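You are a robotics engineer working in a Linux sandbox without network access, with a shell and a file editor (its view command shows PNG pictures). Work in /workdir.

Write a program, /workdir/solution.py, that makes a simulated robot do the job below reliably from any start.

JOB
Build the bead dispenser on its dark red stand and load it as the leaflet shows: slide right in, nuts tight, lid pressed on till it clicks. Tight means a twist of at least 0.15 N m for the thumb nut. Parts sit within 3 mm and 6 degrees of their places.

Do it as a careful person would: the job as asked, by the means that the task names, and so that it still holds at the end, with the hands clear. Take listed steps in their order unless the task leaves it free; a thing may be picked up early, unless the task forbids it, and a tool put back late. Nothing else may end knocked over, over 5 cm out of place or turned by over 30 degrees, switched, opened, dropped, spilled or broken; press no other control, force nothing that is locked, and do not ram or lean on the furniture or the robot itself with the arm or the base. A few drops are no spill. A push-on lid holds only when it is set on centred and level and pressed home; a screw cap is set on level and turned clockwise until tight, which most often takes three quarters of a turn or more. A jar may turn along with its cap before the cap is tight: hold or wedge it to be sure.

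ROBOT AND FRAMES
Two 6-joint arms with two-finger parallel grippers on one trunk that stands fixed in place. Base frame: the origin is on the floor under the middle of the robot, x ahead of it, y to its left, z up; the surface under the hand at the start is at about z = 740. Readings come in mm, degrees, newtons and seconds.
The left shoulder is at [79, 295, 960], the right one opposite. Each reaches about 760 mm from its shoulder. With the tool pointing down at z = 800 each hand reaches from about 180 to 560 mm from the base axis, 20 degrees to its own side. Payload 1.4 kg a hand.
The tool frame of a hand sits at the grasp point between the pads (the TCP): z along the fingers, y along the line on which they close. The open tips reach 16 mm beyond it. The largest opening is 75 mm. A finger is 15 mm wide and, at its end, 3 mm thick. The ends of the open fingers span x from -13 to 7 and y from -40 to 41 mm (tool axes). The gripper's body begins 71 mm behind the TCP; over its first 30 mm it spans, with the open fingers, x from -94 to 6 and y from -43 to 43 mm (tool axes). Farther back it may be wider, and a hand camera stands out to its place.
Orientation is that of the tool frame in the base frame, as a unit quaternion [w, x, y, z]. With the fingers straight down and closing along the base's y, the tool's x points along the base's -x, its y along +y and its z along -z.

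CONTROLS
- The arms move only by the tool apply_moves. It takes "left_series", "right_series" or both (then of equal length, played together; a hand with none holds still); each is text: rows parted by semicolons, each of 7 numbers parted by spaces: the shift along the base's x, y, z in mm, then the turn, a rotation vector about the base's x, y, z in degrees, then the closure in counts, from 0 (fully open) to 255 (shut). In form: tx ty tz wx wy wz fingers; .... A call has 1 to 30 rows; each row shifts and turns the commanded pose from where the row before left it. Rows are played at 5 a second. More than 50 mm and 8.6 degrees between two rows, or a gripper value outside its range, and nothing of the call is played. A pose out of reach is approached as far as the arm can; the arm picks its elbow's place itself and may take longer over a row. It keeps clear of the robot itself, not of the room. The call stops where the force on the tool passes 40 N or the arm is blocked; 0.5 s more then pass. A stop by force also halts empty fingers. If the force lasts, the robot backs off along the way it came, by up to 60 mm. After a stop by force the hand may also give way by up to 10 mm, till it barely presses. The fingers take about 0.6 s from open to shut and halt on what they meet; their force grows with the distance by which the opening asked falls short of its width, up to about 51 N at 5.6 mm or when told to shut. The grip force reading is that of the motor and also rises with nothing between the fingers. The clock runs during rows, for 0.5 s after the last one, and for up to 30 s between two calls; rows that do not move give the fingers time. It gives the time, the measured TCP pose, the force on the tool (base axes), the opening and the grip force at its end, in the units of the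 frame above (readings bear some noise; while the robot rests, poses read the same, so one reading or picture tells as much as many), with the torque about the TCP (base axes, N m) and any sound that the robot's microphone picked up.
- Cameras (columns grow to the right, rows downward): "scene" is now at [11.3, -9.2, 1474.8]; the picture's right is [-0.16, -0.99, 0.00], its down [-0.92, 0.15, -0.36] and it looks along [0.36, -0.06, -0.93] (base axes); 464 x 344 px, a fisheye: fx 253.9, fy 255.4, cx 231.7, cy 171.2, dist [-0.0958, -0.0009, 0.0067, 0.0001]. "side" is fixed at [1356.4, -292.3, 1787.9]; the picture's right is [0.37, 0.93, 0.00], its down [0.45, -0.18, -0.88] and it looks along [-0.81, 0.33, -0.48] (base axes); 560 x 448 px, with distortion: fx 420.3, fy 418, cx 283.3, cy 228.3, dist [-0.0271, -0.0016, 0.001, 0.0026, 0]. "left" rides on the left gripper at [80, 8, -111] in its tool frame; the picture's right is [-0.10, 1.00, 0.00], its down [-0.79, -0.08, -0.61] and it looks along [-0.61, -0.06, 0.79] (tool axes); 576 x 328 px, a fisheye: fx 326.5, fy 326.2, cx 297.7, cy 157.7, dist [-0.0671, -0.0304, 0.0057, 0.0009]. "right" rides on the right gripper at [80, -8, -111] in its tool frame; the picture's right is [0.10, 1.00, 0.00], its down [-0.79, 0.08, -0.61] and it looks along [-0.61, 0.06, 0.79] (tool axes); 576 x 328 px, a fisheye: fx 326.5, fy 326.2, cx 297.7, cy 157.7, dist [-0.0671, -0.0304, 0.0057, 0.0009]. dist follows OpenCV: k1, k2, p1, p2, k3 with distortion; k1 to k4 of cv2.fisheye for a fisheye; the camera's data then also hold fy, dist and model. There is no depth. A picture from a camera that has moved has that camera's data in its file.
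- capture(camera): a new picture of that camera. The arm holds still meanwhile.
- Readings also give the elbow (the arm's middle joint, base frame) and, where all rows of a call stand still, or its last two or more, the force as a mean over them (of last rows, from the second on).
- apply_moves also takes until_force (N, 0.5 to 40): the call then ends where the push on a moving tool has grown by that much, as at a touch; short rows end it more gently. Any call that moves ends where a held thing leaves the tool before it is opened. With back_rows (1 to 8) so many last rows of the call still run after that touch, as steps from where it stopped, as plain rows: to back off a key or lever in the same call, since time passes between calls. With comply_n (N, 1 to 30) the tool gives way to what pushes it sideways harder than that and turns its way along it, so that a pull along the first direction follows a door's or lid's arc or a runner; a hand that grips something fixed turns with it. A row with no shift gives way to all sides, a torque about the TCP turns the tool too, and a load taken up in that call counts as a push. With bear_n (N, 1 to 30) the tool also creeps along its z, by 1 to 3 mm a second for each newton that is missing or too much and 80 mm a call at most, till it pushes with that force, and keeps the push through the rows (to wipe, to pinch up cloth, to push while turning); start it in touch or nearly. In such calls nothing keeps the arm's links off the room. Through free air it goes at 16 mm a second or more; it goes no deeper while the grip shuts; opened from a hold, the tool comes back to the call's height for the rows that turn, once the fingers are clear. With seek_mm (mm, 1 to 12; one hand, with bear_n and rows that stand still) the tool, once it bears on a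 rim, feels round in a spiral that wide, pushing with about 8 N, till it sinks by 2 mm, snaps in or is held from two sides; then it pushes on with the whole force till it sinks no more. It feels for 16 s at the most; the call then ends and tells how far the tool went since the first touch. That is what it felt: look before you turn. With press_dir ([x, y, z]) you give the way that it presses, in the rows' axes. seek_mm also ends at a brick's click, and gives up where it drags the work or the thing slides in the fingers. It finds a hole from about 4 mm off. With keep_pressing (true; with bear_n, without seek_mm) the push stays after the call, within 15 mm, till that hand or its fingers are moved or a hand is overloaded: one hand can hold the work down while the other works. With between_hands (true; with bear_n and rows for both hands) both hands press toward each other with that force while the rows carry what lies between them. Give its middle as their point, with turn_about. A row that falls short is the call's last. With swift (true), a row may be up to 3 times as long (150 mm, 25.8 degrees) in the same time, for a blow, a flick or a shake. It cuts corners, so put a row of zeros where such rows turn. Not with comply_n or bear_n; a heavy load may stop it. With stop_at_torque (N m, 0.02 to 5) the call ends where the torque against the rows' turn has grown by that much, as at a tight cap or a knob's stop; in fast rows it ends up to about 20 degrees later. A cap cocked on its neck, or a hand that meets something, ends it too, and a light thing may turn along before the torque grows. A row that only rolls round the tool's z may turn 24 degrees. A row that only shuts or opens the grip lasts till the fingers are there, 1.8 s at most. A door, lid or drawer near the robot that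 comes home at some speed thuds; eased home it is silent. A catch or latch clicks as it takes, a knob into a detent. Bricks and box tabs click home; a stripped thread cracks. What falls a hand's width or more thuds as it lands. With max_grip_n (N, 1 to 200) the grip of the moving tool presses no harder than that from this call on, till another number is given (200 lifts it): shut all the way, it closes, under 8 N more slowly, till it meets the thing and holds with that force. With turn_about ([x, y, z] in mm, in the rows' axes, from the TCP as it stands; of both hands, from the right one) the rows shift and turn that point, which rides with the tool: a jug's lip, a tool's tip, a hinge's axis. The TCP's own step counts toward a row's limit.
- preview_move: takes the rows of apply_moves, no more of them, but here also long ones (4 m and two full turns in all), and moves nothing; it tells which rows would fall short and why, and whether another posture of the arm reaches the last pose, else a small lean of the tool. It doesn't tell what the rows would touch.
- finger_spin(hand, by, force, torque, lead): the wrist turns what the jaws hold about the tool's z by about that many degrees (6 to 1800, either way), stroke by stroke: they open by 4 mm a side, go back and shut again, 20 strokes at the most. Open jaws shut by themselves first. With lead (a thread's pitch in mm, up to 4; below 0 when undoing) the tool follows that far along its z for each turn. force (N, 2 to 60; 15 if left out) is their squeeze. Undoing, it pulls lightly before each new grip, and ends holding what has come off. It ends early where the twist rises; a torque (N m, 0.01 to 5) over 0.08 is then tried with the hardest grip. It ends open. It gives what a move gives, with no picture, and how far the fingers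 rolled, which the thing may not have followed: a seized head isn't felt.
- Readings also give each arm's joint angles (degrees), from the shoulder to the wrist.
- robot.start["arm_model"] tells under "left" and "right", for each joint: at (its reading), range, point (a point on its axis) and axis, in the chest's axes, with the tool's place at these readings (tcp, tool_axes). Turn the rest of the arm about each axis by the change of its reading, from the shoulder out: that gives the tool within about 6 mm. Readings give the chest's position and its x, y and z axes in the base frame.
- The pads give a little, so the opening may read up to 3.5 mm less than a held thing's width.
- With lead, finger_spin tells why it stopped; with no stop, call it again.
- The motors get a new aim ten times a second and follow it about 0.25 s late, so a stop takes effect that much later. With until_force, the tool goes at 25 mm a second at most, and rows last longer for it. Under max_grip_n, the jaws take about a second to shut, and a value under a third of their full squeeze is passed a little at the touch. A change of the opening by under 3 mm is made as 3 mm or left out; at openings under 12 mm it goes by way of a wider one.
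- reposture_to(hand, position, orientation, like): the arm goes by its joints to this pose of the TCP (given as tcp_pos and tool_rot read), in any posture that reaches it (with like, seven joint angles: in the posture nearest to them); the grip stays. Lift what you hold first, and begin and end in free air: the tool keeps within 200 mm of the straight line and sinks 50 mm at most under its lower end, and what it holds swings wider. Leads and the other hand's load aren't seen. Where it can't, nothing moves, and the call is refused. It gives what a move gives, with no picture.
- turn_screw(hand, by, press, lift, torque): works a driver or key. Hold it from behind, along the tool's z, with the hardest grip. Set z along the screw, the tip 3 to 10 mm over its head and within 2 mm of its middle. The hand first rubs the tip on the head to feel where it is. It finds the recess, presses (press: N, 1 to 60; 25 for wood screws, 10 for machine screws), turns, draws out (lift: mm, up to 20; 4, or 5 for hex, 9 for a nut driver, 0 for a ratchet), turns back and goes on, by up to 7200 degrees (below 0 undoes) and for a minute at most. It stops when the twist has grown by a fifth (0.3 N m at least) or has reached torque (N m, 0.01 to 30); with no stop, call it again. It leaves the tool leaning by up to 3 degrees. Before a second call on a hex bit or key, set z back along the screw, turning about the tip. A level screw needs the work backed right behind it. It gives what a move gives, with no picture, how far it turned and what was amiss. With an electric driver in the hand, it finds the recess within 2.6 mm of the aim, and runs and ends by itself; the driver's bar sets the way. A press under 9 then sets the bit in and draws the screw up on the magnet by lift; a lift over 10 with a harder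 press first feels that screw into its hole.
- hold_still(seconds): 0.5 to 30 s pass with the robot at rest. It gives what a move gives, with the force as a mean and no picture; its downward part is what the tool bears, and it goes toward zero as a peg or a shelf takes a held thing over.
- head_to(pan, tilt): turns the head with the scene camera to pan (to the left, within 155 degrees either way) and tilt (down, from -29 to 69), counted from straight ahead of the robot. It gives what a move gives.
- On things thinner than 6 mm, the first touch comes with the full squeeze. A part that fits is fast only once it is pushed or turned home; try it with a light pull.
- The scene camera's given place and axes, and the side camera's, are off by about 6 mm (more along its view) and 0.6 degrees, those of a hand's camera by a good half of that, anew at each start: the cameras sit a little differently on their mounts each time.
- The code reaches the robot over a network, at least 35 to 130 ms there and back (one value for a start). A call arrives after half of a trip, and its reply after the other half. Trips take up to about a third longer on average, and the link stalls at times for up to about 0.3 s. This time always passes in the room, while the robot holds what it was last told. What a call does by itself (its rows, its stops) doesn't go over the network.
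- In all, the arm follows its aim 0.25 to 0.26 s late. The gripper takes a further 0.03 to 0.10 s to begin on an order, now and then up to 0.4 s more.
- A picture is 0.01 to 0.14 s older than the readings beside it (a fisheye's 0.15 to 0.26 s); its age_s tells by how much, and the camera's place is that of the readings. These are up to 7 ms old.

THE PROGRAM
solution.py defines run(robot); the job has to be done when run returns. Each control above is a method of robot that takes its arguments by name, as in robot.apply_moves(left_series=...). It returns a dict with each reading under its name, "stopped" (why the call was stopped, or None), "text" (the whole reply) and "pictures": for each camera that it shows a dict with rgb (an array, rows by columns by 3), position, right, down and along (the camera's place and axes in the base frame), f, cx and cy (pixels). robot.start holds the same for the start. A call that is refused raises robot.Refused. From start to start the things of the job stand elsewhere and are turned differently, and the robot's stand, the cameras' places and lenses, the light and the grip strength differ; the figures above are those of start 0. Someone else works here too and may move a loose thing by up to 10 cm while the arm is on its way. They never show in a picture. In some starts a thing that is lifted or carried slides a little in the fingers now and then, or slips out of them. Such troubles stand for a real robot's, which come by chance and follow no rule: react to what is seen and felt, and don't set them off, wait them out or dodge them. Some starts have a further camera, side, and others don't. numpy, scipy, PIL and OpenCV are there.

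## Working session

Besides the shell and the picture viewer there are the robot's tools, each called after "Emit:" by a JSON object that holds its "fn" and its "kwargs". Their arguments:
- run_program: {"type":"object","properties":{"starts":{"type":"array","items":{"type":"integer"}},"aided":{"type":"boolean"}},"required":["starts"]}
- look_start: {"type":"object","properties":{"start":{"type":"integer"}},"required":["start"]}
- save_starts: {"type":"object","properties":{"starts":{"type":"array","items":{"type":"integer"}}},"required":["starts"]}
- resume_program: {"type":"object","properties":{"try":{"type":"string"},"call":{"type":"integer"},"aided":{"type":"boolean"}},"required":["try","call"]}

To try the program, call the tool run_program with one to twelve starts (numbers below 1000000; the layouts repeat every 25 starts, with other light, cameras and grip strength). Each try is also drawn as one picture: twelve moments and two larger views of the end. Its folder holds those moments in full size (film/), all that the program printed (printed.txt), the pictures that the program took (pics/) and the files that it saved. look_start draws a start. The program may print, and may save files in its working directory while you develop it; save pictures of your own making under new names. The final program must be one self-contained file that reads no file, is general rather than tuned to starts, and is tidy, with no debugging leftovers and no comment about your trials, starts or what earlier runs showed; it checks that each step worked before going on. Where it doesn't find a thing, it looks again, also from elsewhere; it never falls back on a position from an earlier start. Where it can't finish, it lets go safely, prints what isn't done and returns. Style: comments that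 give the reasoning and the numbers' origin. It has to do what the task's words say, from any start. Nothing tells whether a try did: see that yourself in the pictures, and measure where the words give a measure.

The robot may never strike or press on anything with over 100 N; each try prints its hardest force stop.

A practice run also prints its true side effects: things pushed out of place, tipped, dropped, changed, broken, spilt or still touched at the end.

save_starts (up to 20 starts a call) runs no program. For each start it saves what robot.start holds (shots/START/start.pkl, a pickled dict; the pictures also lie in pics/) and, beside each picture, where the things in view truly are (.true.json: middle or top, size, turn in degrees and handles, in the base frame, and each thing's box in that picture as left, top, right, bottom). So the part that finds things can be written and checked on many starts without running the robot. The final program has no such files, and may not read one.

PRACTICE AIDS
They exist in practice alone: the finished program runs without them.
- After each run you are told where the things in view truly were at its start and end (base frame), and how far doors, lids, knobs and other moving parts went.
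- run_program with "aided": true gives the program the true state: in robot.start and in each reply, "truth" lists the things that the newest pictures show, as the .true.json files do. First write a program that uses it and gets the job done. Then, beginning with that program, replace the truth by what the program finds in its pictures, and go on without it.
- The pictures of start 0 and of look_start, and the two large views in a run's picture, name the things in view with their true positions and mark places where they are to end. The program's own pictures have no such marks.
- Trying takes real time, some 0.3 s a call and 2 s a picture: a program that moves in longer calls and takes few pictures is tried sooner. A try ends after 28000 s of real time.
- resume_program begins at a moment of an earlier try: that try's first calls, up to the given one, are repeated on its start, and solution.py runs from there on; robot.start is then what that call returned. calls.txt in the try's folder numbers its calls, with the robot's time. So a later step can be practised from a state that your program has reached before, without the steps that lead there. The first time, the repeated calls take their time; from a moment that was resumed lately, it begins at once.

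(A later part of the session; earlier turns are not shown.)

```bash
cd /workdir; cat src/i_job.py
```

```text
# -------------------------------------------------------------------- the job

class Job(Handler):

    def prepare(self):
        """Finds the stand, calibrates both arms on it and finds the parts."""
        for arm in self.arms.values():
            self.park(arm)
        best = Fit(None)
        for pan, tilt in ((0, 55), (-30, 55), (30, 55), (0, 42), (-50, 45), (50, 45)):
            self.robot.head_to(pan=pan, tilt=tilt)
            time.sleep(0.3)
            picture = self.robot.capture(camera="scene")["pictures"]["scene"]
            best = max(best, self.find_stand(View(picture, camera_pose(picture))), key=lambda fit: fit.score)
            print("stand", best.score, None if best.T is None else (best.T[:3, 3], yaw_of(best.T)))  # DEV
            if best.score > 0.6:
                break
        if best.score < 0.3:
            raise Stuck("can't find the stand")
        self.stand = upright([*best.T[:2, 3], TABLE], yaw_of(best.T))
        for arm in self.arms.values():
            if not any(self.calibrate(arm) for _ in range(2)):
                raise Stuck(f"the {arm.side} camera can't make out the stand")
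            print(arm.side, "mount", difference(arm.mount, arm.nominal), "off", arm.errors)  # DEV
        self.search()

    def clear_place(self, kind, goal):
        """Sets aside what lies in a part's place, such as a bead in the ring."""
        for part in [p for p in self.parts if not p.done and p.kind not in (kind, "rest")]:
            if part.T[2, 3] > goal[2, 3] - 10 and norm(part.T[:2, 3] - goal[:2, 3]) < (GRIPS[kind][1] + GRIPS[part.kind][1]) / 2 + 6:
                plan = self.plan_aside(part, [self.on_stand(0, 0, TUBE_TOP)])
                if not plan.arm:
                    raise Stuck(f"the {part.kind} is in the way")
                self.set_aside(part, plan)

    def insert(self, arm, goal, entry, depth, lever=0.0):
        """Gets the held part past the rim that it meets `entry` mm above its place.

        It is lined up and sent `depth` mm farther. The arm gives by 1 mm for 2 N,
        so if it lands on the rim it just stays there. It is then circled a
        little, and if that doesn't help, lifted and tried again next to that spot;
        first along the line of sight, where the pictures tell least.
        """
        self.bring(arm, shifted(goal, (entry + 4) * UP))
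        for a, b in ((0, 0), (0, 0), (1, 0), (-1, 0), (0, 1), (0, -1), (2, 0), (-2, 0), (1, 1), (-1, -1), (1, -1), (-1, 1)):
            ahead, across = np.cross(UP, arm.hand[:3, 1]), arm.hand[:3, 1] * [1, 1, 0]
            aim = shifted(goal, 1.5 * (a * ahead + b * across))
            self.line_up(arm, shifted(aim, (entry + 4) * UP), lever)
            low = shifted(aim, (entry - depth) * UP)
            for circled in (False, True):
                if circled:
                    turns = np.arange(1, 15) * np.pi / 3.5
                    arm.go(*[nudged(low, [r * np.cos(t), r * np.sin(t), 0, 0, 0, (lever > 0) * np.sin(1.5 * t)]) @ inv(arm.grasp)
                             for r, t in zip(np.linspace(1, 2.5, 14), turns)])
                error = self.carry(arm, low)
                self.check_grasp(arm, self.look(arm))
                height = (apply(arm.held.T, arm.held.balls()[:, :3] * [1, 1, 0])[:, 2].max() if lever else arm.held.T[2, 3]) - goal[2, 3]
                print("  peck", a, b, circled, "in by", round(entry - height, 1), error, arm.reply[arm.side + "_force"], self.true_error(arm.held))  # DEV
                if height < entry - 2.7:
                    return
            self.carry(arm, shifted(aim, (entry + 5) * UP))
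        raise Stuck(f"the {arm.held.kind} doesn't go in")

    def leave(self, arm, place):
        """Lets go, and checks that the part stays in its place."""
        part = arm.held
        self.let_go(arm)
        turn = 0.01 if part.kind in ROUND else 2
        for attempt in range(3):
            if attempt:
                self.look_at(arm, place[:3, 3], attempt)
            view = self.look(arm)
            fit = view.fit(part.shape, place, [2, 2, 1, 2, 2, turn], self.others(part), 5.5)
            error = difference(fit.T, place)
            part.T = fit.T  # DEV
            print("  left", round(fit.score, 2), fit.count, error, self.true_error(part))  # DEV
            if fit.score > 0.35 and fit.count >= 15 and norm(error[:3]) < 2.5 and norm(error[3:]) < 4.5:
                part.T, part.done = place, True
                return part
        fit = view.fit_around(part.shape, place, [6, 6, 6, 8, 8, 3 * turn], (-8, 0, 8), self.others(part), 8)
        if fit.score < 0.5:
            raise Lost(part, "it didn't stay in its place")
        part.T = fit.T
        return None

    def look_at(self, arm, point, attempt):
        """Takes the hand to where it sees a point, each attempt from another side."""
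        turn = (0, 35, -35)[attempt % 3]
        spots = (self.viewpoint(arm, point, d, e, turn * share) for share in (1, 0.5, 0)
                 for d, e in ((230, 50), (280, 42), (340, 35), (420, 30)))
        spot = next((T for T in spots if T is not None), None)
        if spot is not None:
            self.travel(arm, spot)

    def merge(self, part):
        """From now on a fitted part counts toward the stand's outline."""
        self.stand_shape = self.stand_shape.joined(part.shape, apply(inv(self.stand), part.T[:3, 3]))
        part.shape = None

    def fit_slide(self):
        # It is lowered in 5 mm short of the channel's end, and pushed 5 mm past it.
        arm, goal = self.fetch("slide", [self.on_stand(SLIDE_HOME + 5, 0, CHANNEL_FLOOR)])
        self.insert(arm, goal, BLOCK_TOP - CHANNEL_FLOOR, 7, lever=60)
        self.carry(arm, goal)
        for x in (-5, -2.5):
            self.carry(arm, self.on_stand(SLIDE_HOME + x, 0, CHANNEL_FLOOR))
        part = self.leave(arm, self.on_stand(SLIDE_HOME, 0, CHANNEL_FLOOR))
        if part:
            self.merge(part)
        return part

    def fit_cover(self):
        arm, goal = self.fetch("cover", [self.on_stand(0, 0, BLOCK_TOP, yaw) for yaw in (0, 180)])
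        self.insert(arm, goal, STUD_TOP - BLOCK_TOP, 7, lever=53)
        self.carry(arm, shifted(goal, -2 * UP))
        part = self.leave(arm, goal)
        if part:
            self.merge(part)
        return part

    def fit_nut(self, stud):
        """Sets a nut on a stud, where it sinks freely by 5 mm, and screws it down."""
        arm, goal = self.fetch("nut", [self.on_stand(*stud, COVER_TOP)])
        self.insert(arm, goal, STUD_TOP - COVER_TOP, 8)
        self.carry(arm, shifted(goal, NUT_STARTED * UP))
        part = self.leave(arm, shifted(goal, NUT_STARTED * UP))
        if part:
            part.T = self.on_stand(*stud, COVER_TOP)
            self.tighten(part)
        return part

    def stroke_range(self, nut):
        """The arm and lean that can swing farthest about a nut, and the ends of that swing."""
        best = (-np.inf,)
        for arm in self.arms.values():
            cost = grip_costs(arm, "nut", nut.T, self.obstacles(nut), spare=5)
            for j, lean in enumerate(LEANS):
                free = np.tile(cost[:, j] - lean / 10 < 4, 2)
                for i, yaw in enumerate(YAWS):
                    n = np.argmin(np.r_[free[i:i + 25], False])
                    if n > 4 and n - lean / 8 > best[0]:
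                        best = n - lean / 8, arm, lean, yaw, YAWS[i] + 5 * (n - 1)
        if len(best) == 1:
            raise Stuck("no hand can turn the nut")
        return best[1:]

    def tighten(self, nut):
        """Turns a nut clockwise, stroke by stroke, until three strokes running stall.

        The hand leans, so it swings about the stud instead of rolling its wrist.
        A stroke stalls at 0.35 N m beyond the joints' friction, over twice the
        0.15 N m asked. The thread takes about 5.5 turns.
        """
        arm, lean, low, high = self.stroke_range(nut)
        print("TIGHTEN", arm.side, lean, low, high)  # DEV

        def at(yaw, above):
            return shifted(grip_pose("nut", nut.T, yaw, lean), above * UP)

        yaw, turned, stalls = (low + high) / 2, 0.0, 0
        arm.closure = closure_for(32)
        self.sight(arm, at(yaw, 35))
        for above in (30, 3):
            self.follow(arm, at(yaw, above)) if above > 10 else arm.go(at(yaw, above))
            self.look(arm)
        while stalls < 3 and turned < 10 * 360:
            arm.go(*[at(a, 2) for a in np.linspace(yaw, high, 8)], step=36)
            arm.jaws(0, max_grip_n=200)
            if arm.opening < 15:
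                break
            stopped = arm.go(*[at(a, 1) for a in np.linspace(high, low, 8)], step=30, stop_at_torque=0.35)
            yaw = low + wrap(yaw_of(arm.hand @ inv(at(low, 0))))
            turned += max(high - yaw, 20)
            stalls = stalls + 1 if stopped and "torque" in stopped else 0
            print("  turn", round(high - yaw), round(turned / 360, 1), arm.opening, arm.reply[arm.side + "_ft_torque"], arm.reply[arm.side + "_force"], (stopped or "")[:60])  # DEV
            arm.jaws(32)
        arm.jaws(32)
        arm.go(at(yaw, HOVER))
        if stalls < 3:
            nut.done = False
            raise Lost(nut, "it didn't get tight")

    def fit_cup(self):
        place = self.on_stand(*RING, BOARD_TOP)
        self.clear_place("cup", place)
        arm, goal = self.fetch("cup", [place])
        # On its way down it passes within a millimetre of the chute's lip, 26 mm up.
        outward = -0.8 * self.stand[:3, 1]
        self.bring(arm, shifted(goal, 30 * UP))
        self.line_up(arm, shifted(goal, 30 * UP + outward))
        self.carry(arm, shifted(goal, 9 * UP + outward))
        self.line_up(arm, shifted(goal, 8 * UP))
        self.carry(arm, shifted(goal, -3 * UP))
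        return self.leave(arm, goal)

    def fit_tube(self):
        arm, goal = self.fetch("tube", [self.on_stand(0, 0, COVER_TOP)])
        self.insert(arm, goal, 14.6, 6.5)
        self.carry(arm, shifted(goal, -2 * UP))
        self.tube = self.leave(arm, goal)
        return self.tube

    def load_bead(self):
        arm, goal = self.fetch("bead", [self.on_stand(0, 0, TUBE_TOP + 2)])
        self.bring(arm, goal)
        self.line_up(arm, goal)
        part = arm.held
        self.let_go(arm)
        part.T, part.done, part.shape = self.on_stand(0, 0, CHANNEL_FLOOR), True, None
        return part

    def fit_lid(self):
        arm, goal = self.fetch("lid", [self.on_stand(0, 0, LID_HOME)])
        self.bring(arm, shifted(goal, 10 * UP))
        self.line_up(arm, shifted(goal, 10 * UP))
        for depth in range(-3, 19, 3):
            error = self.carry(arm, shifted(goal, -depth * UP))
            print("  press", depth, error, arm.reply[arm.side + "_force"], [l for l in arm.reply["text"].split("\n") if "heard" in l])  # DEV
            if "snap" in arm.reply["text"]:
                break
            arm.bias[:2] -= 0.7 * error[:2]
        arm.bias[:] = 0
        self.carry(arm, goal)
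        self.line_up(arm, goal)
        return self.leave(arm, goal)

    def attempt(self, step):
        """Repeats a step until it has worked; a lost part is searched for first."""
        for _ in range(6):
            try:
                if step():
                    return
            except Lost as trouble:
                print("Looking again for the", trouble)
                self.parts.remove(trouble.part)
                self.search([trouble.part.T[:3, 3]])
        raise Stuck("it went wrong six times")

    def withdraw(self):
        """Sets down what a hand still holds, and parks both hands."""
        for arm in self.arms.values():
            if arm.held:
                spot = next(self.free_spots(arm.held))
                self.set_down(arm, upright(spot, yaw_of(arm.held.T)))
        for arm in self.arms.values():
            self.park(arm)


def run(robot):
    job = Job(robot)
    steps = [("slide", job.fit_slide), ("cover", job.fit_cover)]
    steps += [(f"nut {n}", functools.partial(job.fit_nut, stud)) for n, stud in enumerate(STUDS, 1)]
    steps += [("catch cup", job.fit_cup), ("tube", job.fit_tube)]
    steps += [(f"bead {n}", job.load_bead) for n in (1, 2, 3)] + [("lid", job.fit_lid)]
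    try:
        job.prepare()
        while steps:
            print("STEP", steps[0][0], job.arms["left"].reply["clock"])  # DEV
            job.attempt(steps[0][1])
            steps.pop(0)
        print("Done: the dispenser is built and loaded.")
    except (Stuck, robot.Refused) as trouble:
        print(f"Stopped ({trouble}). Not done:", ", ".join(name for name, _ in steps))
    job.withdraw()
```

```bash
cd /workdir; cat src/e_plan.py src/f_cell.py
```

```text
# ------------------------------------------------------------------ planning
# Obstacles are upright prisms with rounded corners that stand on the table:
# rows of x, y, yaw, half length, half width, corner radius and top. The hand
# is a set of balls: rows of x, y, z and radius in the hand frame.

def prism(T, x=0.0, y=0.0, half=(0.0, 0.0), corner=0.0, top=0.0):
    p = apply(T, [x, y, top])
    return [p[0], p[1], yaw_of(T), *half, corner, p[2]]


def hand_balls(side, opening):
    # Fingers: x and z from the TCP, and half the thickness there.
    finger = np.array([(5, 12.5, 2), (0, 14, 2), (4, 0, 3), (-10, 0, 3), (3, -11, 4), (-19, -11, 4),
                       (1, -22, 6), (-14, -22, 6), (-28, -22, 6), (-3, -42, 10), (-26, -42, 10),
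                       (-50, -44, 10), (-3, -62, 10), (-68, -54, 10), (-85, -60, 10)], float)
    balls = [(x, s * (opening / 2 + r), z, r) for x, z, r in finger for s in (1, -1)]
    balls += [(x, y, z, 10) for x in (-84, -57, -30, -4) for y in (-36, 0, 36) for z in (-80, -115)]
    # The camera, its stalk and the wrist get a few mm more than their size.
    balls += [(83, 8 * SIDE[side], -115, 22), (55, 0, -125, 18), (25, 0, -130, 18), (-44, 0, -166, 55)]
    return np.array(balls) - [0, 0, PINCH[2, 3], 0]


def gaps(points, prisms, table=True):
    """Distance of each point to the nearest prism or the table."""
    nearest = points[..., 2] - TABLE if table else np.full(points.shape[:-1], 999.0)
    for x, y, yaw, a, b, corner, top in prisms:
        c, s = np.cos(np.radians(yaw)), np.sin(np.radians(yaw))
        dx, dy = points[..., 0] - x, points[..., 1] - y
        u, v = np.abs(c * dx + s * dy) - a, np.abs(c * dy - s * dx) - b
        beside = np.hypot(np.maximum(u, 0), np.maximum(v, 0)) + np.minimum(np.maximum(u, v), 0) - corner
        above = points[..., 2] - top
        nearest = np.minimum(nearest, np.where((beside > 0) & (above > 0), np.hypot(beside, above),
                                               np.maximum(beside, above)))
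    return nearest


def clearance(hands, balls, prisms):
    """The least gap, for each hand pose, between its balls and the obstacles."""
    return (gaps(apply(hands, balls[:, :3]), prisms) - balls[:, 3]).min(-1)


def tip_depth(lean):
    """How far the fingertips reach below the pinch point."""
    c, s = np.cos(np.radians(lean)), np.sin(np.radians(lean))
    return np.maximum(8 * c, 6 * c + 7 * s)


def way_up(arm, T, z):
    """Poses from T up to the height z, drawn in only as far as the reach demands."""
    inward = -upright([0, 0, 0], bearing(arm.side, T[:3, 3]))[:3, 0]
    poses, pull = [T], 0.0
    for rise in np.arange(10, z - T[2, 3] + 10, 10):
        pulls = pull + np.arange(0, 12, 2)
        options = pose(T[:3, 3] + rise * UP + np.outer(pulls, inward), T[:3, :3])
        k = np.argmax(np.minimum(arm.slack(options), 3))
        poses.append(options[k])
        pull = pulls[k]
    return poses


def route(arm, start, goal, balls, prisms):
    """The lowest way that keeps clear, as closely spaced poses; else the clearest."""
    best, ends = None, np.array([start, goal])
    at_ends = np.minimum(clearance(ends, balls, prisms), 25) - 3
    for z in TABLE + np.array([0, 70, 110, 150, 190, 230, 280]):
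        up, down = way_up(arm, start, z), way_up(arm, goal, z)
        path = np.array(up + between(arm.side, up[-1], down[-1], 12, straight=False) + down[-2::-1])
        # 25 mm allow for lag and cut corners; near the ends less has to do.
        away = norm(path[:, None, :3, 3] - ends[:, :3, 3])
        need = np.minimum((at_ends + 0.25 * away).min(1), 25)
        spare = np.minimum(clearance(path, balls, prisms) - need, 10 * arm.slack(path)).min()
        if spare >= 0:
            return path
        if best is None or spare > best[0]:
            best = spare, path
    return best[1]


# Every part is gripped on something round, so the hand may come from any side.
# Per kind: where that lies along the part's x, its width, and the height on the
# part that the fingertips have to stay above.
GRIPS = {"slide": (56.5, 15.8, 21.4), "cover": (0, 35.6, 6.0), "nut": (0, 21.7, 1.0),
         "cup": (0, 44.0, 4.5), "tube": (0, 40.0, 63.5), "bead": (0, 20.0, 2.5), "lid": (0, 41.5, 0.5)}
YAWS, LEANS = np.arange(0, 360, 5), np.arange(0, 51, 5)
HOVER = 40.0


def grip_pose(kind, T, yaw, lean):
    """The hand that grips a part at T; `yaw` counts from the part's own."""
    x, _, floor = GRIPS[kind]
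    height = floor + 1.5 + tip_depth(lean)
    return hand_at(apply(T, [x, 0, 0]) + np.multiply.outer(height, UP), yaw_of(T) + yaw, lean)


def grip_costs(arm, kind, T, prisms, clutter=(), spare=7.0):
    """A cost for each of YAWS by LEANS; infinite where the hand can't get there.

    The jaws are open by `spare` mm a side. Little lean, room at the joints and
    room around the hand all count in a grip's favour.
    """
    yaw, lean = (a.ravel() for a in np.meshgrid(YAWS, LEANS, indexing="ij"))
    hands = grip_pose(kind, T, yaw, lean)
    room = np.minimum(arm.slack(hands), arm.slack(shifted(hands, HOVER * UP)))
    ok = room > 1
    near = [p for p in prisms if norm(p[:2] - T[:2, 3]) < 330]
    balls = hand_balls(arm.side, GRIPS[kind][1] + 2 * spare)
    # The table is allowed for by the grip's height, so the fingertips don't count here.
    points = apply(hands[ok], balls[:, :3])
    gap = np.minimum(gaps(points, near, table=False) - balls[:, 3], np.where(balls[:, 2] < -30,
                     points[..., 2] - TABLE - balls[:, 3], 99)).min(-1)
    cost = np.full(len(yaw), np.inf)
    low = balls[:, 2] > -35
    loose = (gaps(points[:, low], clutter, table=False) - balls[low, 3]).min(-1)
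    cost[ok] = np.where(gap > 0.5, lean[ok] / 10 + 3 * ramp(room[ok], 12, 3.5) + 4 * ramp(gap, 8, 0)
                        + 30 * ramp(room[ok], 3.5, 1) + 4 * ramp(loose, 5, -3), np.inf)
    return cost.reshape(len(YAWS), len(LEANS))


# ------------------------------------------------------------- the workplace

ROUND = ("nut", "cup", "tube", "bead", "lid")


def area_grid(pitch):
    """Table points in the stand's frame: the bench in front of the leaflets."""
    x, y = np.meshgrid(np.arange(-460, 581, pitch), np.arange(-360, 161, pitch))
    return np.stack([x, y, 0 * x], -1).astype(float)


class Part:
    def __init__(self, kind, T):
        self.kind, self.shape, self.T, self.done = kind, SHAPES[kind], T, False

    def prisms(self):
        T = self.T
        if self.kind == "slide":
            return [prism(T, half=(67.4, 16.9), top=21.4), prism(T, 56.5, corner=8, top=37)]
        if self.kind == "cover":
            return [prism(T, half=(58, 40), top=6), prism(T, corner=17.5, top=20.7)]
        if self.kind == "rest":
            return [prism(T, half=(75, 25), top=12)]
        r, top = {"nut": (11, 14), "cup": (22, 18.6), "tube": (20, 82), "bead": (10, 20), "lid": (21, 13)}[self.kind]
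        return [prism(T, corner=r, top=top)]

    def balls(self):
        """Balls, in the part's frame, that cover its underside."""
        if self.kind == "slide":
            return np.array([(x, y, 5, 5) for x in np.linspace(-64, 64, 7) for y in (-13, 13)])
        if self.kind == "cover":
            return np.array([(x, y, 3, 3) for x in np.linspace(-56, 56, 5) for y in (-38, 0, 38)])
        r = GRIPS[self.kind][1] / 2 - 4
        return np.c_[circle(r, 4, n=6)[:, :3], np.full(6, 4)]


class Cell:
    """The two arms, the stand and the parts, as far as they are known."""

    def __init__(self, robot):
        self.robot = robot
        self.arms = {side: Arm(robot, side) for side in SIDE}
        self.stand, self.stand_shape = None, stand_shape()
        self.parts = []
        self.bare = np.zeros(area_grid(8).size // 3)    # 1: bare table, -1: clutter, 0: not seen

    def on_stand(self, x, y, z, yaw=0.0):
        return self.stand @ upright([x, y, z], yaw)

    def block(self):
        return prism(self.stand, half=(59.8, 39.8), top=BLOCK_TOP)

    def board(self):
        return prism(self.stand, y=-29, half=(75, 78.8), top=BOARD_TOP)

    def obstacles(self, *but):
        S = self.stand
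        found = [self.block(), self.board(), prism(S, 34, -41.5, (13.5, 11.5), top=30)]
        found += [prism(S, x, y, corner=3, top=STUD_TOP) for x, y in STUDS]
        # The leaflets and a tray of samples stand in a row behind the stand.
        found += [prism(S, 250, 210, (350, 30), top=275), prism(S, -210, 245, (110, 100), top=85)]
        held = [arm.held for arm in self.arms.values()]
        for part in self.parts:
            if part not in but and part not in held:
                found += part.prisms()
        return found

    def clutter(self, point, within=75):
        """Things near a point that the fingers should rather not touch: the ring and
        whatever else was seen, taken to be as high as a capsule cup."""
        cells = apply(self.stand, area_grid(8).reshape(-1, 3)[self.bare < 0])
        cells = cells[norm(cells[:, :2] - point[:2]) < within]
        return [prism(self.stand, *RING, corner=25, top=7)] + [prism(pose(c), corner=3, top=28) for c in cells]

    def others(self, *but):
        """Shapes and poses of all that may hide something from a camera, the stand first."""
        return [(self.stand_shape, self.stand)] + [(p.shape, p.T) for p in self.parts if p not in but and p.shape]

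    # ------------------------------------------------------------ moving about

    def balls(self, arm):
        """The hand, opened as it is or is about to be, and what it holds."""
        balls = hand_balls(arm.side, max(arm.opening, 75 * (1 - arm.closure / 255)))
        if arm.held:
            own = arm.held.balls()
            balls = np.vstack([balls, np.c_[apply(arm.grasp, own[:, :3]), own[:, 3]]])
        return balls

    def travel(self, arm, goal):
        """Takes the hand to a pose in free air, with the other arm out of the way."""
        for other in self.arms.values():
            if other is not arm:
                self.park(other)
        self.follow(arm, goal)

    def follow(self, arm, goal):
        start = arm.hand
        path = route(arm, start, goal, self.balls(arm), self.obstacles() if self.stand is not None else [])
        far = difference(goal, start)
        if norm(far[:3]) > 220 or norm(far[3:]) > 20:
            arm.local, arm.anchored = np.eye(4), False
        arm.bias = np.zeros(6)
        # Three of the path's steps to a row, but a gentle start and end.
        n = len(path)
        chosen = sorted({1, 2, *range(4, n - 3, 3), n - 3, n - 2, n - 1} & set(range(n)))
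        stopped = arm.go(*path[chosen], step=40)
        # A row that falls short shifts the robot's command; in free air the lag stays small.
        lag = difference(arm.aim, arm.read)
        if norm(lag[:3]) > 8 or norm(lag[3:]) > 2.5:
            print("LAG", lag)  # DEV
            arm.aim = arm.read
            stopped = arm.go(goal)
        return stopped

    def park(self, arm):
        s = SIDE[arm.side]
        place = shoulder(arm.side) + [130, 225 * s, 40]
        if norm(arm.hand[:3, 3] - place) > 30:
            self.follow(arm, hand_at(place, 60 * s, 0))

    # --------------------------------------------------------------- calibration

    def measure_mount(self, arm, views):
        """Places the camera in the hand by the outline of the fingers."""
        doubt, information, total = [4, 4, 4, 0.3, 0.3, 0.3], np.zeros((6, 6)), np.zeros(6)
        for view in views:
            view.T, view.hand = arm.nominal, None
            fit = view.fit_around(finger_shape(view.opening), np.eye(4), doubt, (-4, 0, 4), spread=8)
            if fit.score > 0.5:
                weight = np.linalg.inv(fit.cov)
                information += weight
                total += weight @ difference(fit.T, np.eye(4))
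        if not information.any():
            return False
        arm.mount = inv(nudged(np.eye(4), np.linalg.solve(information, total))) @ arm.nominal
        return True

    def anchor(self, arm, view, q, learn=False):
        """Sets a view right by the stand, as far as that is in sight."""
        shape, others, centre = self.stand_shape, self.others()[1:], view.hand[:3, 3]
        if not arm.sightings:
            fit = view.fit_around(shape, self.stand, [12, 12, 8, 3, 3, 4], (-16, 0, 16), others, 11)
        elif arm.anchored:
            fit = view.fit(shape, self.stand, [1.2, 1.2, 1, 0.3, 0.3, 0.3], others, 4, centre)
        else:
            doubt = np.array([2, 2, 2, 0.6, 0.6, 0.6]) * (2 if len(arm.sightings) < 3 else 1)
            fit = view.fit(shape, self.stand, doubt, others, 8, centre)
        view.anchor = fit  # DEV
        if fit.count < (12 if arm.anchored else 40) or fit.score < (0.4 if arm.anchored and fit.count > 50 else 0.55):
            return
        if learn and fit.count >= 40:
            fit = view.fit(shape, fit.T, [9, 9, 9, 4, 4, 4], others, 2)
        view.move_to(self.stand @ inv(fit.T) @ view.T)
        if learn and fit.count >= 40:
            arm.learn(q, view.hand, Fit(self.stand, cov=fit.cov))
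        arm.anchored = True

    def look(self, arm, learn=False):
        """A view from the hand, as true as the stand in it can make it."""
        view = arm.picture()
        self.anchor(arm, view, arm.angles(), learn)
        arm.seen_at(view.hand)
        return view

    def viewpoint(self, arm, target, distance, elevation, turn=0.0):
        """A hand pose within reach whose camera looks at `target`, or None.

        The camera looks down by `elevation`, and `turn` degrees to the left of
        the way from the shoulder. The fingers hide the middle of the picture's
        far half, so the target is put 10 degrees to the near side of its axis.
        """
        yaw = bearing(arm.side, target) + turn
        T = hand_at([0, 0, 0], yaw, 90 - elevation - 37.7 + 10)
        sight = upright([0, 0, 0], yaw)[:3, :3] @ rot([0, elevation, 0]) @ [distance, 0, 0]
        T = shifted(T, target - sight - (T @ arm.mount)[:3, 3])
        free = clearance(T[None], hand_balls(arm.side, 75), self.obstacles())[0] > 30
        return T if free and arm.slack(T) > 4 else None

    def sight(self, arm, hand):
        """Anchors the arm on its way to the pose `hand`.

        A leaning hand's camera looks over the stand rather than at it. So it
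        looks from a little farther back, but with the wrist already set.
        """
        offsets = np.array(list(itertools.product((0, -50, -100, -150), (0, -60, 60), (0, 40))), float)
        yaw = yaw_of(hand @ upright([0, 0, 0], 90)) + 90
        options = pose(hand[:3, 3] + offsets @ rot(yaw * UP).T, hand[:3, :3])
        fine = (arm.slack(options) > 3) & (clearance(options, self.balls(arm), self.obstacles()) > 20)
        best, view = (0.0, hand), arm.view
        for T, offset in zip(options[fine], offsets[fine]):
            view.hand, view.T, view.opening = T, T @ arm.mount, arm.opening
            others = [(arm.held.shape, T @ arm.grasp)] if arm.held else []
            merit = min(len(view.visible_edges(self.stand_shape, self.stand, view.surroundings(others))[0]), 110)
            if merit - 0.2 * norm(offset) > best[0]:
                best = merit - 0.2 * norm(offset), T
        self.travel(arm, best[1])
        return self.look(arm, learn=True)

    def calibrate(self, arm):
        """Looks at the stand from three sides, each time with another opening."""
        target, views = apply(self.stand, [0, -15, 45]), []
        choices = [(280, 50), (320, 42), (380, 35), (450, 32), (530, 28), (620, 26)]
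        for turn, opening in ((0, 75), (40, 50), (-40, 30)):
            spots = (self.viewpoint(arm, target, d, e, turn * share) for d, e in choices for share in (1, 0.6))
            spot = next((T for T in spots if T is not None), None)
            if spot is not None:
                arm.closure = closure_for(opening)
                self.travel(arm, spot)
                views.append((arm.picture(), arm.angles()))
        self.measure_mount(arm, [view for view, _ in views])
        for view, q in views:
            view.hand, arm.anchored = arm.model(q), False
            view.T = view.hand @ arm.mount
            self.anchor(arm, view, q, learn=True)
        arm.local, arm.anchored = np.eye(4), False
        return bool(arm.sightings)

    def find_stand(self, view):
        """The best fit of the stand to any dark red patch of about its size."""
        _, _, stats, middles = cv2.connectedComponentsWithStats((view.looks[RED] > 0.5).astype(np.uint8))
        best = Fit(None)
        for stat, middle in zip(stats[1:], middles[1:]):
            p = view.on_level(middle, TABLE + 50)
            area = stat[4] * (norm(p - view.T[:3, 3]) / view.lens.f[0]) ** 2
            if 2500 < area < 25000 and norm(p[:2]) < 950 and p[0] > 100:
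                for yaw in range(-180, 1, 20):
                    fit = view.fit(self.stand_shape, upright([p[0], p[1], TABLE], yaw), [20, 20, 3, 0.3, 0.3, 15])
                    if fit.count > 60 and fit.score > best.score:
                        best = fit
        return best
```

```bash
cd /workdir; cat src/a_geom.py src/b_shapes.py
```

```text
"""Builds the bead dispenser on its stand and loads it, in the leaflet's order.

Steps: slide, cover, two thumb nuts, catch cup, tube, three beads, lid.

The arms' readings are off by millimetres and degrees, while the fits have
about half a millimetre of play. So the stand, which is screwed to the table,
serves as a calibration target: every part is found, gripped and lined up by
fitting its outline in the hand cameras' pictures. The stand often lies beyond
the reach of a hand that points straight down, so grips lean; a part is set
down with the lean that it was picked up with and so stays level.

Units are mm and degrees. Poses are 4x4 matrices, in the base frame unless
said otherwise. The sizes of the stand, the parts and the hand were measured
by fitting their outlines in pictures from several sides.
"""
import collections
import functools
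import itertools
import time

import cv2
import numpy as np
from scipy.optimize import least_squares
from scipy.spatial import ConvexHull
from scipy.spatial.transform import Rotation

TABLE = 740.0
UP = np.array([0.0, 0.0, 1.0])


# ------------------------------------------------------------------ geometry

def rot(vector):
    return Rotation.from_rotvec(np.radians(vector)).as_matrix()


def rotvec(R):
    return np.degrees(Rotation.from_matrix(R).as_rotvec())


def pose(p=(0, 0, 0), R=np.eye(3)):
    p, R = np.asarray(p, float), np.asarray(R, float)
    T = np.zeros(np.broadcast_shapes(p.shape[:-1], R.shape[:-2]) + (4, 4))
    T[..., :3, :3], T[..., :3, 3], T[..., 3, 3] = R, p, 1
    return T


def upright(p, yaw=0.0):
    return pose(p, rot(np.multiply.outer(yaw, UP)))


def inv(T):
    return np.linalg.inv(T)


def apply(T, points):
    return np.asarray(points, float) @ np.swapaxes(T[..., :3, :3], -1, -2) + (
        T[..., None, :3, 3] if T.ndim > 2 else T[:3, 3])


def shifted(T, by):
    return pose(by) @ T


def twist(x, centre):
    """A turn by x[3:] about `centre`, then a shift by x[:3]."""
    R = rot(x[3:])
    return pose(x[:3] + centre - R @ centre, R)


def difference(A, B):
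    """The shift and the turn that take pose B to pose A."""
    return np.r_[A[:3, 3] - B[:3, 3], rotvec(A[:3, :3] @ B[:3, :3].T)]


def nudged(T, x):
    return twist(np.asarray(x, float), T[:3, 3]) @ T


def yaw_of(T):
    return np.degrees(np.arctan2(T[1, 0], T[0, 0]))


def tilt_of(T):
    return np.degrees(np.arccos(np.clip(T[2, 2], -1, 1)))


def wrap(angle, period=360.0):
    return (angle + period / 2) % period - period / 2


def norm(v):
    v = np.asarray(v)
    return np.sqrt(np.einsum("...i,...i", v, v))


def ramp(x, zero, one):
    return np.clip((x - zero) / (one - zero), 0, 1)


# ---------------------------------------------------------------- kinematics
# Link sizes and joint ranges are those of robot.start["arm_model"], turned to
# all-zero readings. The "hand frame" has the tool's axes, but its origin is
# the pinch point, 8 mm beyond the TCP: the parts are only 13 to 20 mm high,
# and so they are held half way between the TCP and the fingertips.

SIDE = {"left": 1, "right": -1}
PINCH = pose([0, 0, 8.0])
JOINT_LOW = np.array([-148.0, -88, 2, -88, 2, -118])
JOINT_HIGH = np.array([173.0, 118, 175, 88, 178, 118])
UPPER_ARM, FOREARM, WRIST_LINK = 264.0, np.hypot(60, 245), 74.0
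WRIST_IN_HAND = np.array([-44.0, 0, -174.3])


def shoulder(side):
    return np.array([60.0, 300.0 * SIDE[side], 960.0])


def forward(side, q):
    """The hand frame at joint angles q."""
    s = SIDE[side]
    points = shoulder(side) + [[0, 0, 0], [20, 0, 0], [20, 0, 264], [-40, 0, 509],
                               [-40, 0, 583], [-40, 0, 583]]
    axes = np.array([[0, 0, -s], [0, 1, 0], [0, 1, 0], [0, 1, 0], [-s, 0, 0], [0, 1, 0]])
    T = np.eye(4)
    for point, R in zip(points, rot(axes * np.asarray(q)[:, None])):
        T = T @ pose(point - R @ point, R)
    R = np.array([[1.0, 0, 0], [0, 0, -s], [0, s, 0]])
    return T @ pose(points[5] - R @ WRIST_IN_HAND, R)


def joints(side, T):
    """Joint angles for one or many hand poses; out of reach the elbow is straight."""
    x, z = T[..., :3, 0], T[..., :3, 2]
    wrist = T[..., :3, 3] + T[..., :3, :3] @ WRIST_IN_HAND - shoulder(side)
    azimuth = np.arctan2(wrist[..., 1], wrist[..., 0])
    out = np.stack([np.cos(azimuth), np.sin(azimuth), 0 * azimuth], -1)
    pitch = np.arctan2((z * out).sum(-1), z[..., 2]) % (2 * np.pi)
    sideways = np.arcsin(np.clip((z * np.cross(UP, out)).sum(-1), -1, 1))
    r = norm(wrist[..., :2]) - 20 - WRIST_LINK * np.sin(pitch)
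    h = wrist[..., 2] - WRIST_LINK * np.cos(pitch)
    c = (r * r + h * h - UPPER_ARM ** 2 - FOREARM ** 2) / (2 * UPPER_ARM * FOREARM)
    bend = np.arccos(np.clip(c, -1, 1))
    q2 = np.arctan2(r, h) - np.arctan2(FOREARM * np.sin(bend), UPPER_ARM + FOREARM * np.cos(bend))
    q3 = bend + np.arctan2(60, 245)
    x0 = out * np.cos(pitch)[..., None] - UP * np.sin(pitch)[..., None]
    roll = np.arctan2((x * np.cross(z, x0)).sum(-1), (x * x0).sum(-1))
    s = SIDE[side]
    return np.degrees(np.stack([-s * azimuth, q2, q3, pitch - q2 - q3,
                                np.pi / 2 + s * sideways, -s * roll], -1))


def hand_at(point, yaw, lean):
    """Hand pose with level jaws, fingers leaning from straight down toward `yaw`."""
    yaw, lean = np.broadcast_arrays(np.asarray(yaw, float), np.asarray(lean, float))
    turn = rot(np.multiply.outer(yaw, UP)) @ rot(np.multiply.outer(lean, [0, -1.0, 0]))
    return pose(point, turn @ np.diag([-1.0, 1, -1]))


def bearing(side, point):
    d = np.asarray(point)[:2] - shoulder(side)[:2]
    return np.degrees(np.arctan2(d[1], d[0]))


def radius(side, point):
    return norm(np.asarray(point)[..., :2] - shoulder(side)[:2])


# -------------------------------------------------------------------- shapes
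# A shape is a set of convex solids, each of one colour, and of edges. Edge
# samples are rows of point, tangent and a flag: a crease (1) shows even with
# the same colour on both sides; other edges count only where colours differ.

NOTHING, RED, WOOD, PURPLE, GREEN, DARK, BRASS, WHITE, CLEAR, HAND = range(10)
FACETS = 24


def solid(planes):
    """Pads a convex solid's planes (outward normal, offset) to a common count."""
    planes = np.asarray(planes, float)
    return planes[np.minimum(np.arange(FACETS + 2), len(planes) - 1)]


def box(x0, x1, y0, y1, z0, z1):
    return solid([[-1, 0, 0, x0], [1, 0, 0, -x1], [0, -1, 0, y0],
                  [0, 1, 0, -y1], [0, 0, -1, z0], [0, 0, 1, -z1]])


def cylinder(r, z0, z1, x=0.0, y=0.0, taper=0.0):
    """An upright cylinder; with `taper` its radius shrinks by that much toward the top."""
    a = np.arange(FACETS) * 2 * np.pi / FACETS
    c, s, k = np.cos(a), np.sin(a), taper / (z1 - z0)
    return solid(np.vstack([np.c_[c, s, k + 0 * a, -0.996 * r - c * x - s * y - k * z0],
                            [[0, 0, -1, z0], [0, 0, 1, -z1]]]))


def hull(points):
    return solid(np.unique(ConvexHull(points).equations.round(5), axis=0))


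def line(a, b, n, trim=3.0, crease=0):
    a, b = np.array(a, float), np.array(b, float)
    t = (b - a) / norm(b - a)
    along = np.linspace(trim, norm(b - a) - trim, n)
    return np.c_[a + along[:, None] * t, np.tile([*t, crease], (n, 1))]


def outline(corners, z, trim=3.0, crease=0):
    sides = zip(corners, corners[1:] + corners[:1])
    return np.vstack([line((*a, z), (*b, z), 3 + int(norm(np.subtract(a, b)) / 7), trim, crease)
                      for a, b in sides])


def corners_of(x0, x1, y0, y1):
    return [(x0, y0), (x1, y0), (x1, y1), (x0, y1)]


def circle(r, z, x=0.0, y=0.0, n=36, crease=0):
    a = np.arange(n) * 2 * np.pi / n
    c, s = np.cos(a), np.sin(a)
    return np.c_[x + r * c, y + r * s, z + 0 * a, -s, c, 0 * a, crease + 0 * a]


class Shape:
    """Solids and edges in a frame of their own, with z = 0 at the underside."""

    def __init__(self):
        self.solids, self.colours, self.edges, self.rounds, self.ball = [], [], [], [], None

    def block(self, colour, x0, x1, y0, y1, z0, z1, trim=3.0):
        self.add(colour, box(x0, x1, y0, y1, z0, z1))
        corners = corners_of(x0, x1, y0, y1)
        self.edges += [outline(corners, z0, trim), outline(corners, z1, trim)]
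        if z1 - z0 > 15:
            self.edges += [line((*c, z0), (*c, z1), int((z1 - z0) / 5)) for c in corners]
        return self

    def round(self, colour, r, z0, z1, x=0.0, y=0.0, crease=0):
        self.add(colour, cylinder(r, z0, z1, x, y))
        n = 40 if r > 9 else 20 if r > 5 else 10
        self.edges += [circle(r, z0, x, y, n, crease), circle(r, z1, x, y, n, crease)]
        self.rounds.append((r, z0, z1, x, y))
        return self

    def bevel(self, colour, r, z0, z1, taper, crease=0):
        self.edges.append(circle(r - taper, z1, crease=crease))
        return self.add(colour, cylinder(r, z0, z1, taper=taper))

    def rim(self, r, z):
        self.edges.append(circle(r, z, n=28, crease=1))
        return self

    def hole(self, r, z, x=0.0, y=0.0):
        self.edges.append(circle(r, z, x, y, 28 if r > 9 else 12))
        return self.add(DARK, cylinder(r, z - 0.1, z + 0.05, x, y))

    def add(self, colour, planes):
        self.solids.append(planes)
        self.colours.append(colour)
        return self

    def joined(self, other, offset):
        """This shape with another one set on it."""
        new = Shape()
        new.solids = self.solids + [s @ pose(-np.array(offset)) for s in other.solids]
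        new.colours = self.colours + other.colours
        new.edges = self.edges + [e + [*offset, 0, 0, 0, 0] for e in other.edges]
        x, y, z = offset
        new.rounds = self.rounds + [np.add(r, (0, z, z, x, y)) for r in other.rounds]
        return new

    def seen_from(self, eye):
        """Edge samples and solids; round things' flanks depend on the viewpoint."""
        edges, solids, colours = list(self.edges), list(self.solids), list(self.colours)
        for r, z0, z1, x, y in self.rounds:
            d = eye[:2] - [x, y]
            spread = np.arccos(min(1.0, r / max(norm(d), 1e-6)))
            for a in np.arctan2(d[1], d[0]) + np.array([spread, -spread]):
                foot = (x + r * np.cos(a), y + r * np.sin(a))
                edges.append(line((*foot, z0), (*foot, z1), 2 + int((z1 - z0) / 4), 1.0))
        if self.ball:
            # A ball looks like a disc that faces the eye.
            r = self.ball
            d = norm(eye - r * UP)
            z = (eye - r * UP) / d
            x = np.cross(z, [0.6, 0.8, 0.0])
            x /= norm(x)
            T = pose(r * UP + z * r * r / d, np.c_[x, np.cross(z, x), z])
            rim = circle(r * np.sqrt(1 - (r / d) ** 2), 0)
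            edges.append(np.c_[apply(T, rim[:, :3]), rim[:, 3:6] @ T[:3, :3].T, rim[:, 6]])
            solids.append(cylinder(r, -0.1, 0.1) @ inv(T))
            colours.append(PURPLE)
        return np.vstack(edges), np.array(solids), colours


# The stand's frame: origin on the table under the middle of the block, x along
# the channel toward its open end, y away from the side with the chute.
BOARD_TOP, CHANNEL_FLOOR, BLOCK_TOP, COVER_TOP, STUD_TOP = 4.0, 60.0, 81.7, 87.7, 98.0
STUDS = ((45.0, 28.0), (-45.0, -28.0))
RING = (33.7, -75.7)
SLIDE_HOME, TUBE_TOP, LID_HOME = 17.0, COVER_TOP + 82, COVER_TOP + 76.2
NUT_STARTED, BEAD = 5.3, 9.7    # a nut's height where its thread starts; a bead's radius


def stand_shape():
    s = Shape()
    s.add(WOOD, box(-75, 75, -107.8, 49.8, 0, BOARD_TOP))
    s.edges.append(outline(corners_of(-75, 75, -107.8, 49.8), BOARD_TOP, 4))
    s.add(RED, box(-59.8, 59.8, -39.8, 39.8, BOARD_TOP, CHANNEL_FLOOR))
    for wall in ((-59.8, 59.8, -39.8, -17.5), (-59.8, 59.8, 17.5, 39.8), (-59.8, -50.3, -20, 20)):
        s.add(RED, box(*wall, CHANNEL_FLOOR, BLOCK_TOP))
    corners = corners_of(-59.8, 59.8, -39.8, 39.8)
    channel = [(59.8, 17.5), (-50.3, 17.5), (-50.3, -17.5), (59.8, -17.5)]
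    s.edges += [outline(corners, BOARD_TOP, 4), outline(corners, BLOCK_TOP - 0.2)]
    s.edges += [line((*a, BLOCK_TOP - 0.2), (*b, BLOCK_TOP - 0.2), 10, 4, crease=1)
                for a, b in zip(channel, channel[1:])]
    s.edges += [line((*c, BOARD_TOP), (*c, BLOCK_TOP), 14, 4) for c in corners]
    s.add(PURPLE, box(20.5, 47.5, -53, -30, BOARD_TOP, 30))
    for x, y in STUDS:
        s.round(WHITE, 3, BLOCK_TOP, STUD_TOP, x, y)
    return s.hole(11.6, CHANNEL_FLOOR, 34.0)


def slide_shape():
    s = Shape().block(WOOD, -67.4, 67.4, -16.9, 16.9, 0, 21.4).hole(11.3, 21.4, -17.5)
    return s.round(PURPLE, 7.8, 27.5, 35.8, 56.5).add(PURPLE, cylinder(6.5, 21.4, 37, 56.5))


def cover_shape():
    s = Shape().block(PURPLE, -58, 58, -40, 40, 0, 6, trim=8).round(PURPLE, 17.8, 6, 20.6)
    return s.hole(14.2, 20.6).rim(17.79, 20.6)


def nut_shape():
    return Shape().round(BRASS, 10.75, 5.45, 13.9).round(BRASS, 6.95, 0, 5.45).hole(3.13, 13.9).rim(10.74, 13.9)


def cup_shape():
    return Shape().round(GREEN, 22, 0, 18.1).rim(19.3, 18.1)


def tube_shape():
    return Shape().round(CLEAR, 13.8, 0, 70.9).round(WHITE, 20, 70.9, 76.2).round(WHITE, 17.4, 76.2, 82).rim(14.9, 82)


def lid_shape():
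    return Shape().round(PURPLE, 20.6, 0, 10.6).bevel(PURPLE, 20.6, 10.6, 12.9, 1.5, crease=1)


def bead_shape():
    s = Shape()
    s.ball = BEAD
    return s


def finger_shape(opening):
    """The fingers' outline from the hand camera, in the hand frame."""
    s = Shape()
    for side in (1, -1):
        def at(x, out, z):
            return x, side * (opening / 2 + out), z - PINCH[2, 3]
        s.edges += [line(at(6.6, 2.6, 12.4), at(6.6, 5.4, -3), 10, 0, 1),
                    line(at(6.6, 6.85, -12), at(6.6, 11.6, -24), 6, 0, 1),
                    line(at(-19.85, 0.6, 0), at(-33.8, 0.6, -22), 12, 0, 1),
                    line(at(6.1, 0.6, 13.9), at(6.1, 1.2, 13.9), 4, 0, 1)]
    return s.add(HAND, box(0, 1, 0, 1, -400, -399))


@functools.lru_cache(maxsize=64)
def hand_solids(opening):
    """What the hand hides from its own camera, 1.5 mm larger all round."""
    solids = [box(-94, 8.5, -70, 70, -110, -62)]
    profile = ((8.5, -1.2, 17), (8.5, 4, 17), (-5, -1.2, 17), (-5, 4, 17), (-21, -1.2, 1),
               (8.5, -1.2, -60), (8.5, 24, -60), (8.5, 22, -40), (-62, -1.2, -60), (-62, 22, -60))
    for side in (1, -1):
        solids.append(hull([(x, side * (opening / 2 + out), z - PINCH[2, 3])
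                            for x, out, z in profile]))
    return np.array(solids)


SHAPES = {"slide": slide_shape(), "cover": cover_shape(), "nut": nut_shape(), "cup": cup_shape(),
          "tube": tube_shape(), "bead": bead_shape(), "lid": lid_shape(),
          "rest": Shape().block(WOOD, -75, 75, -25, 25, 0, 12)}
```

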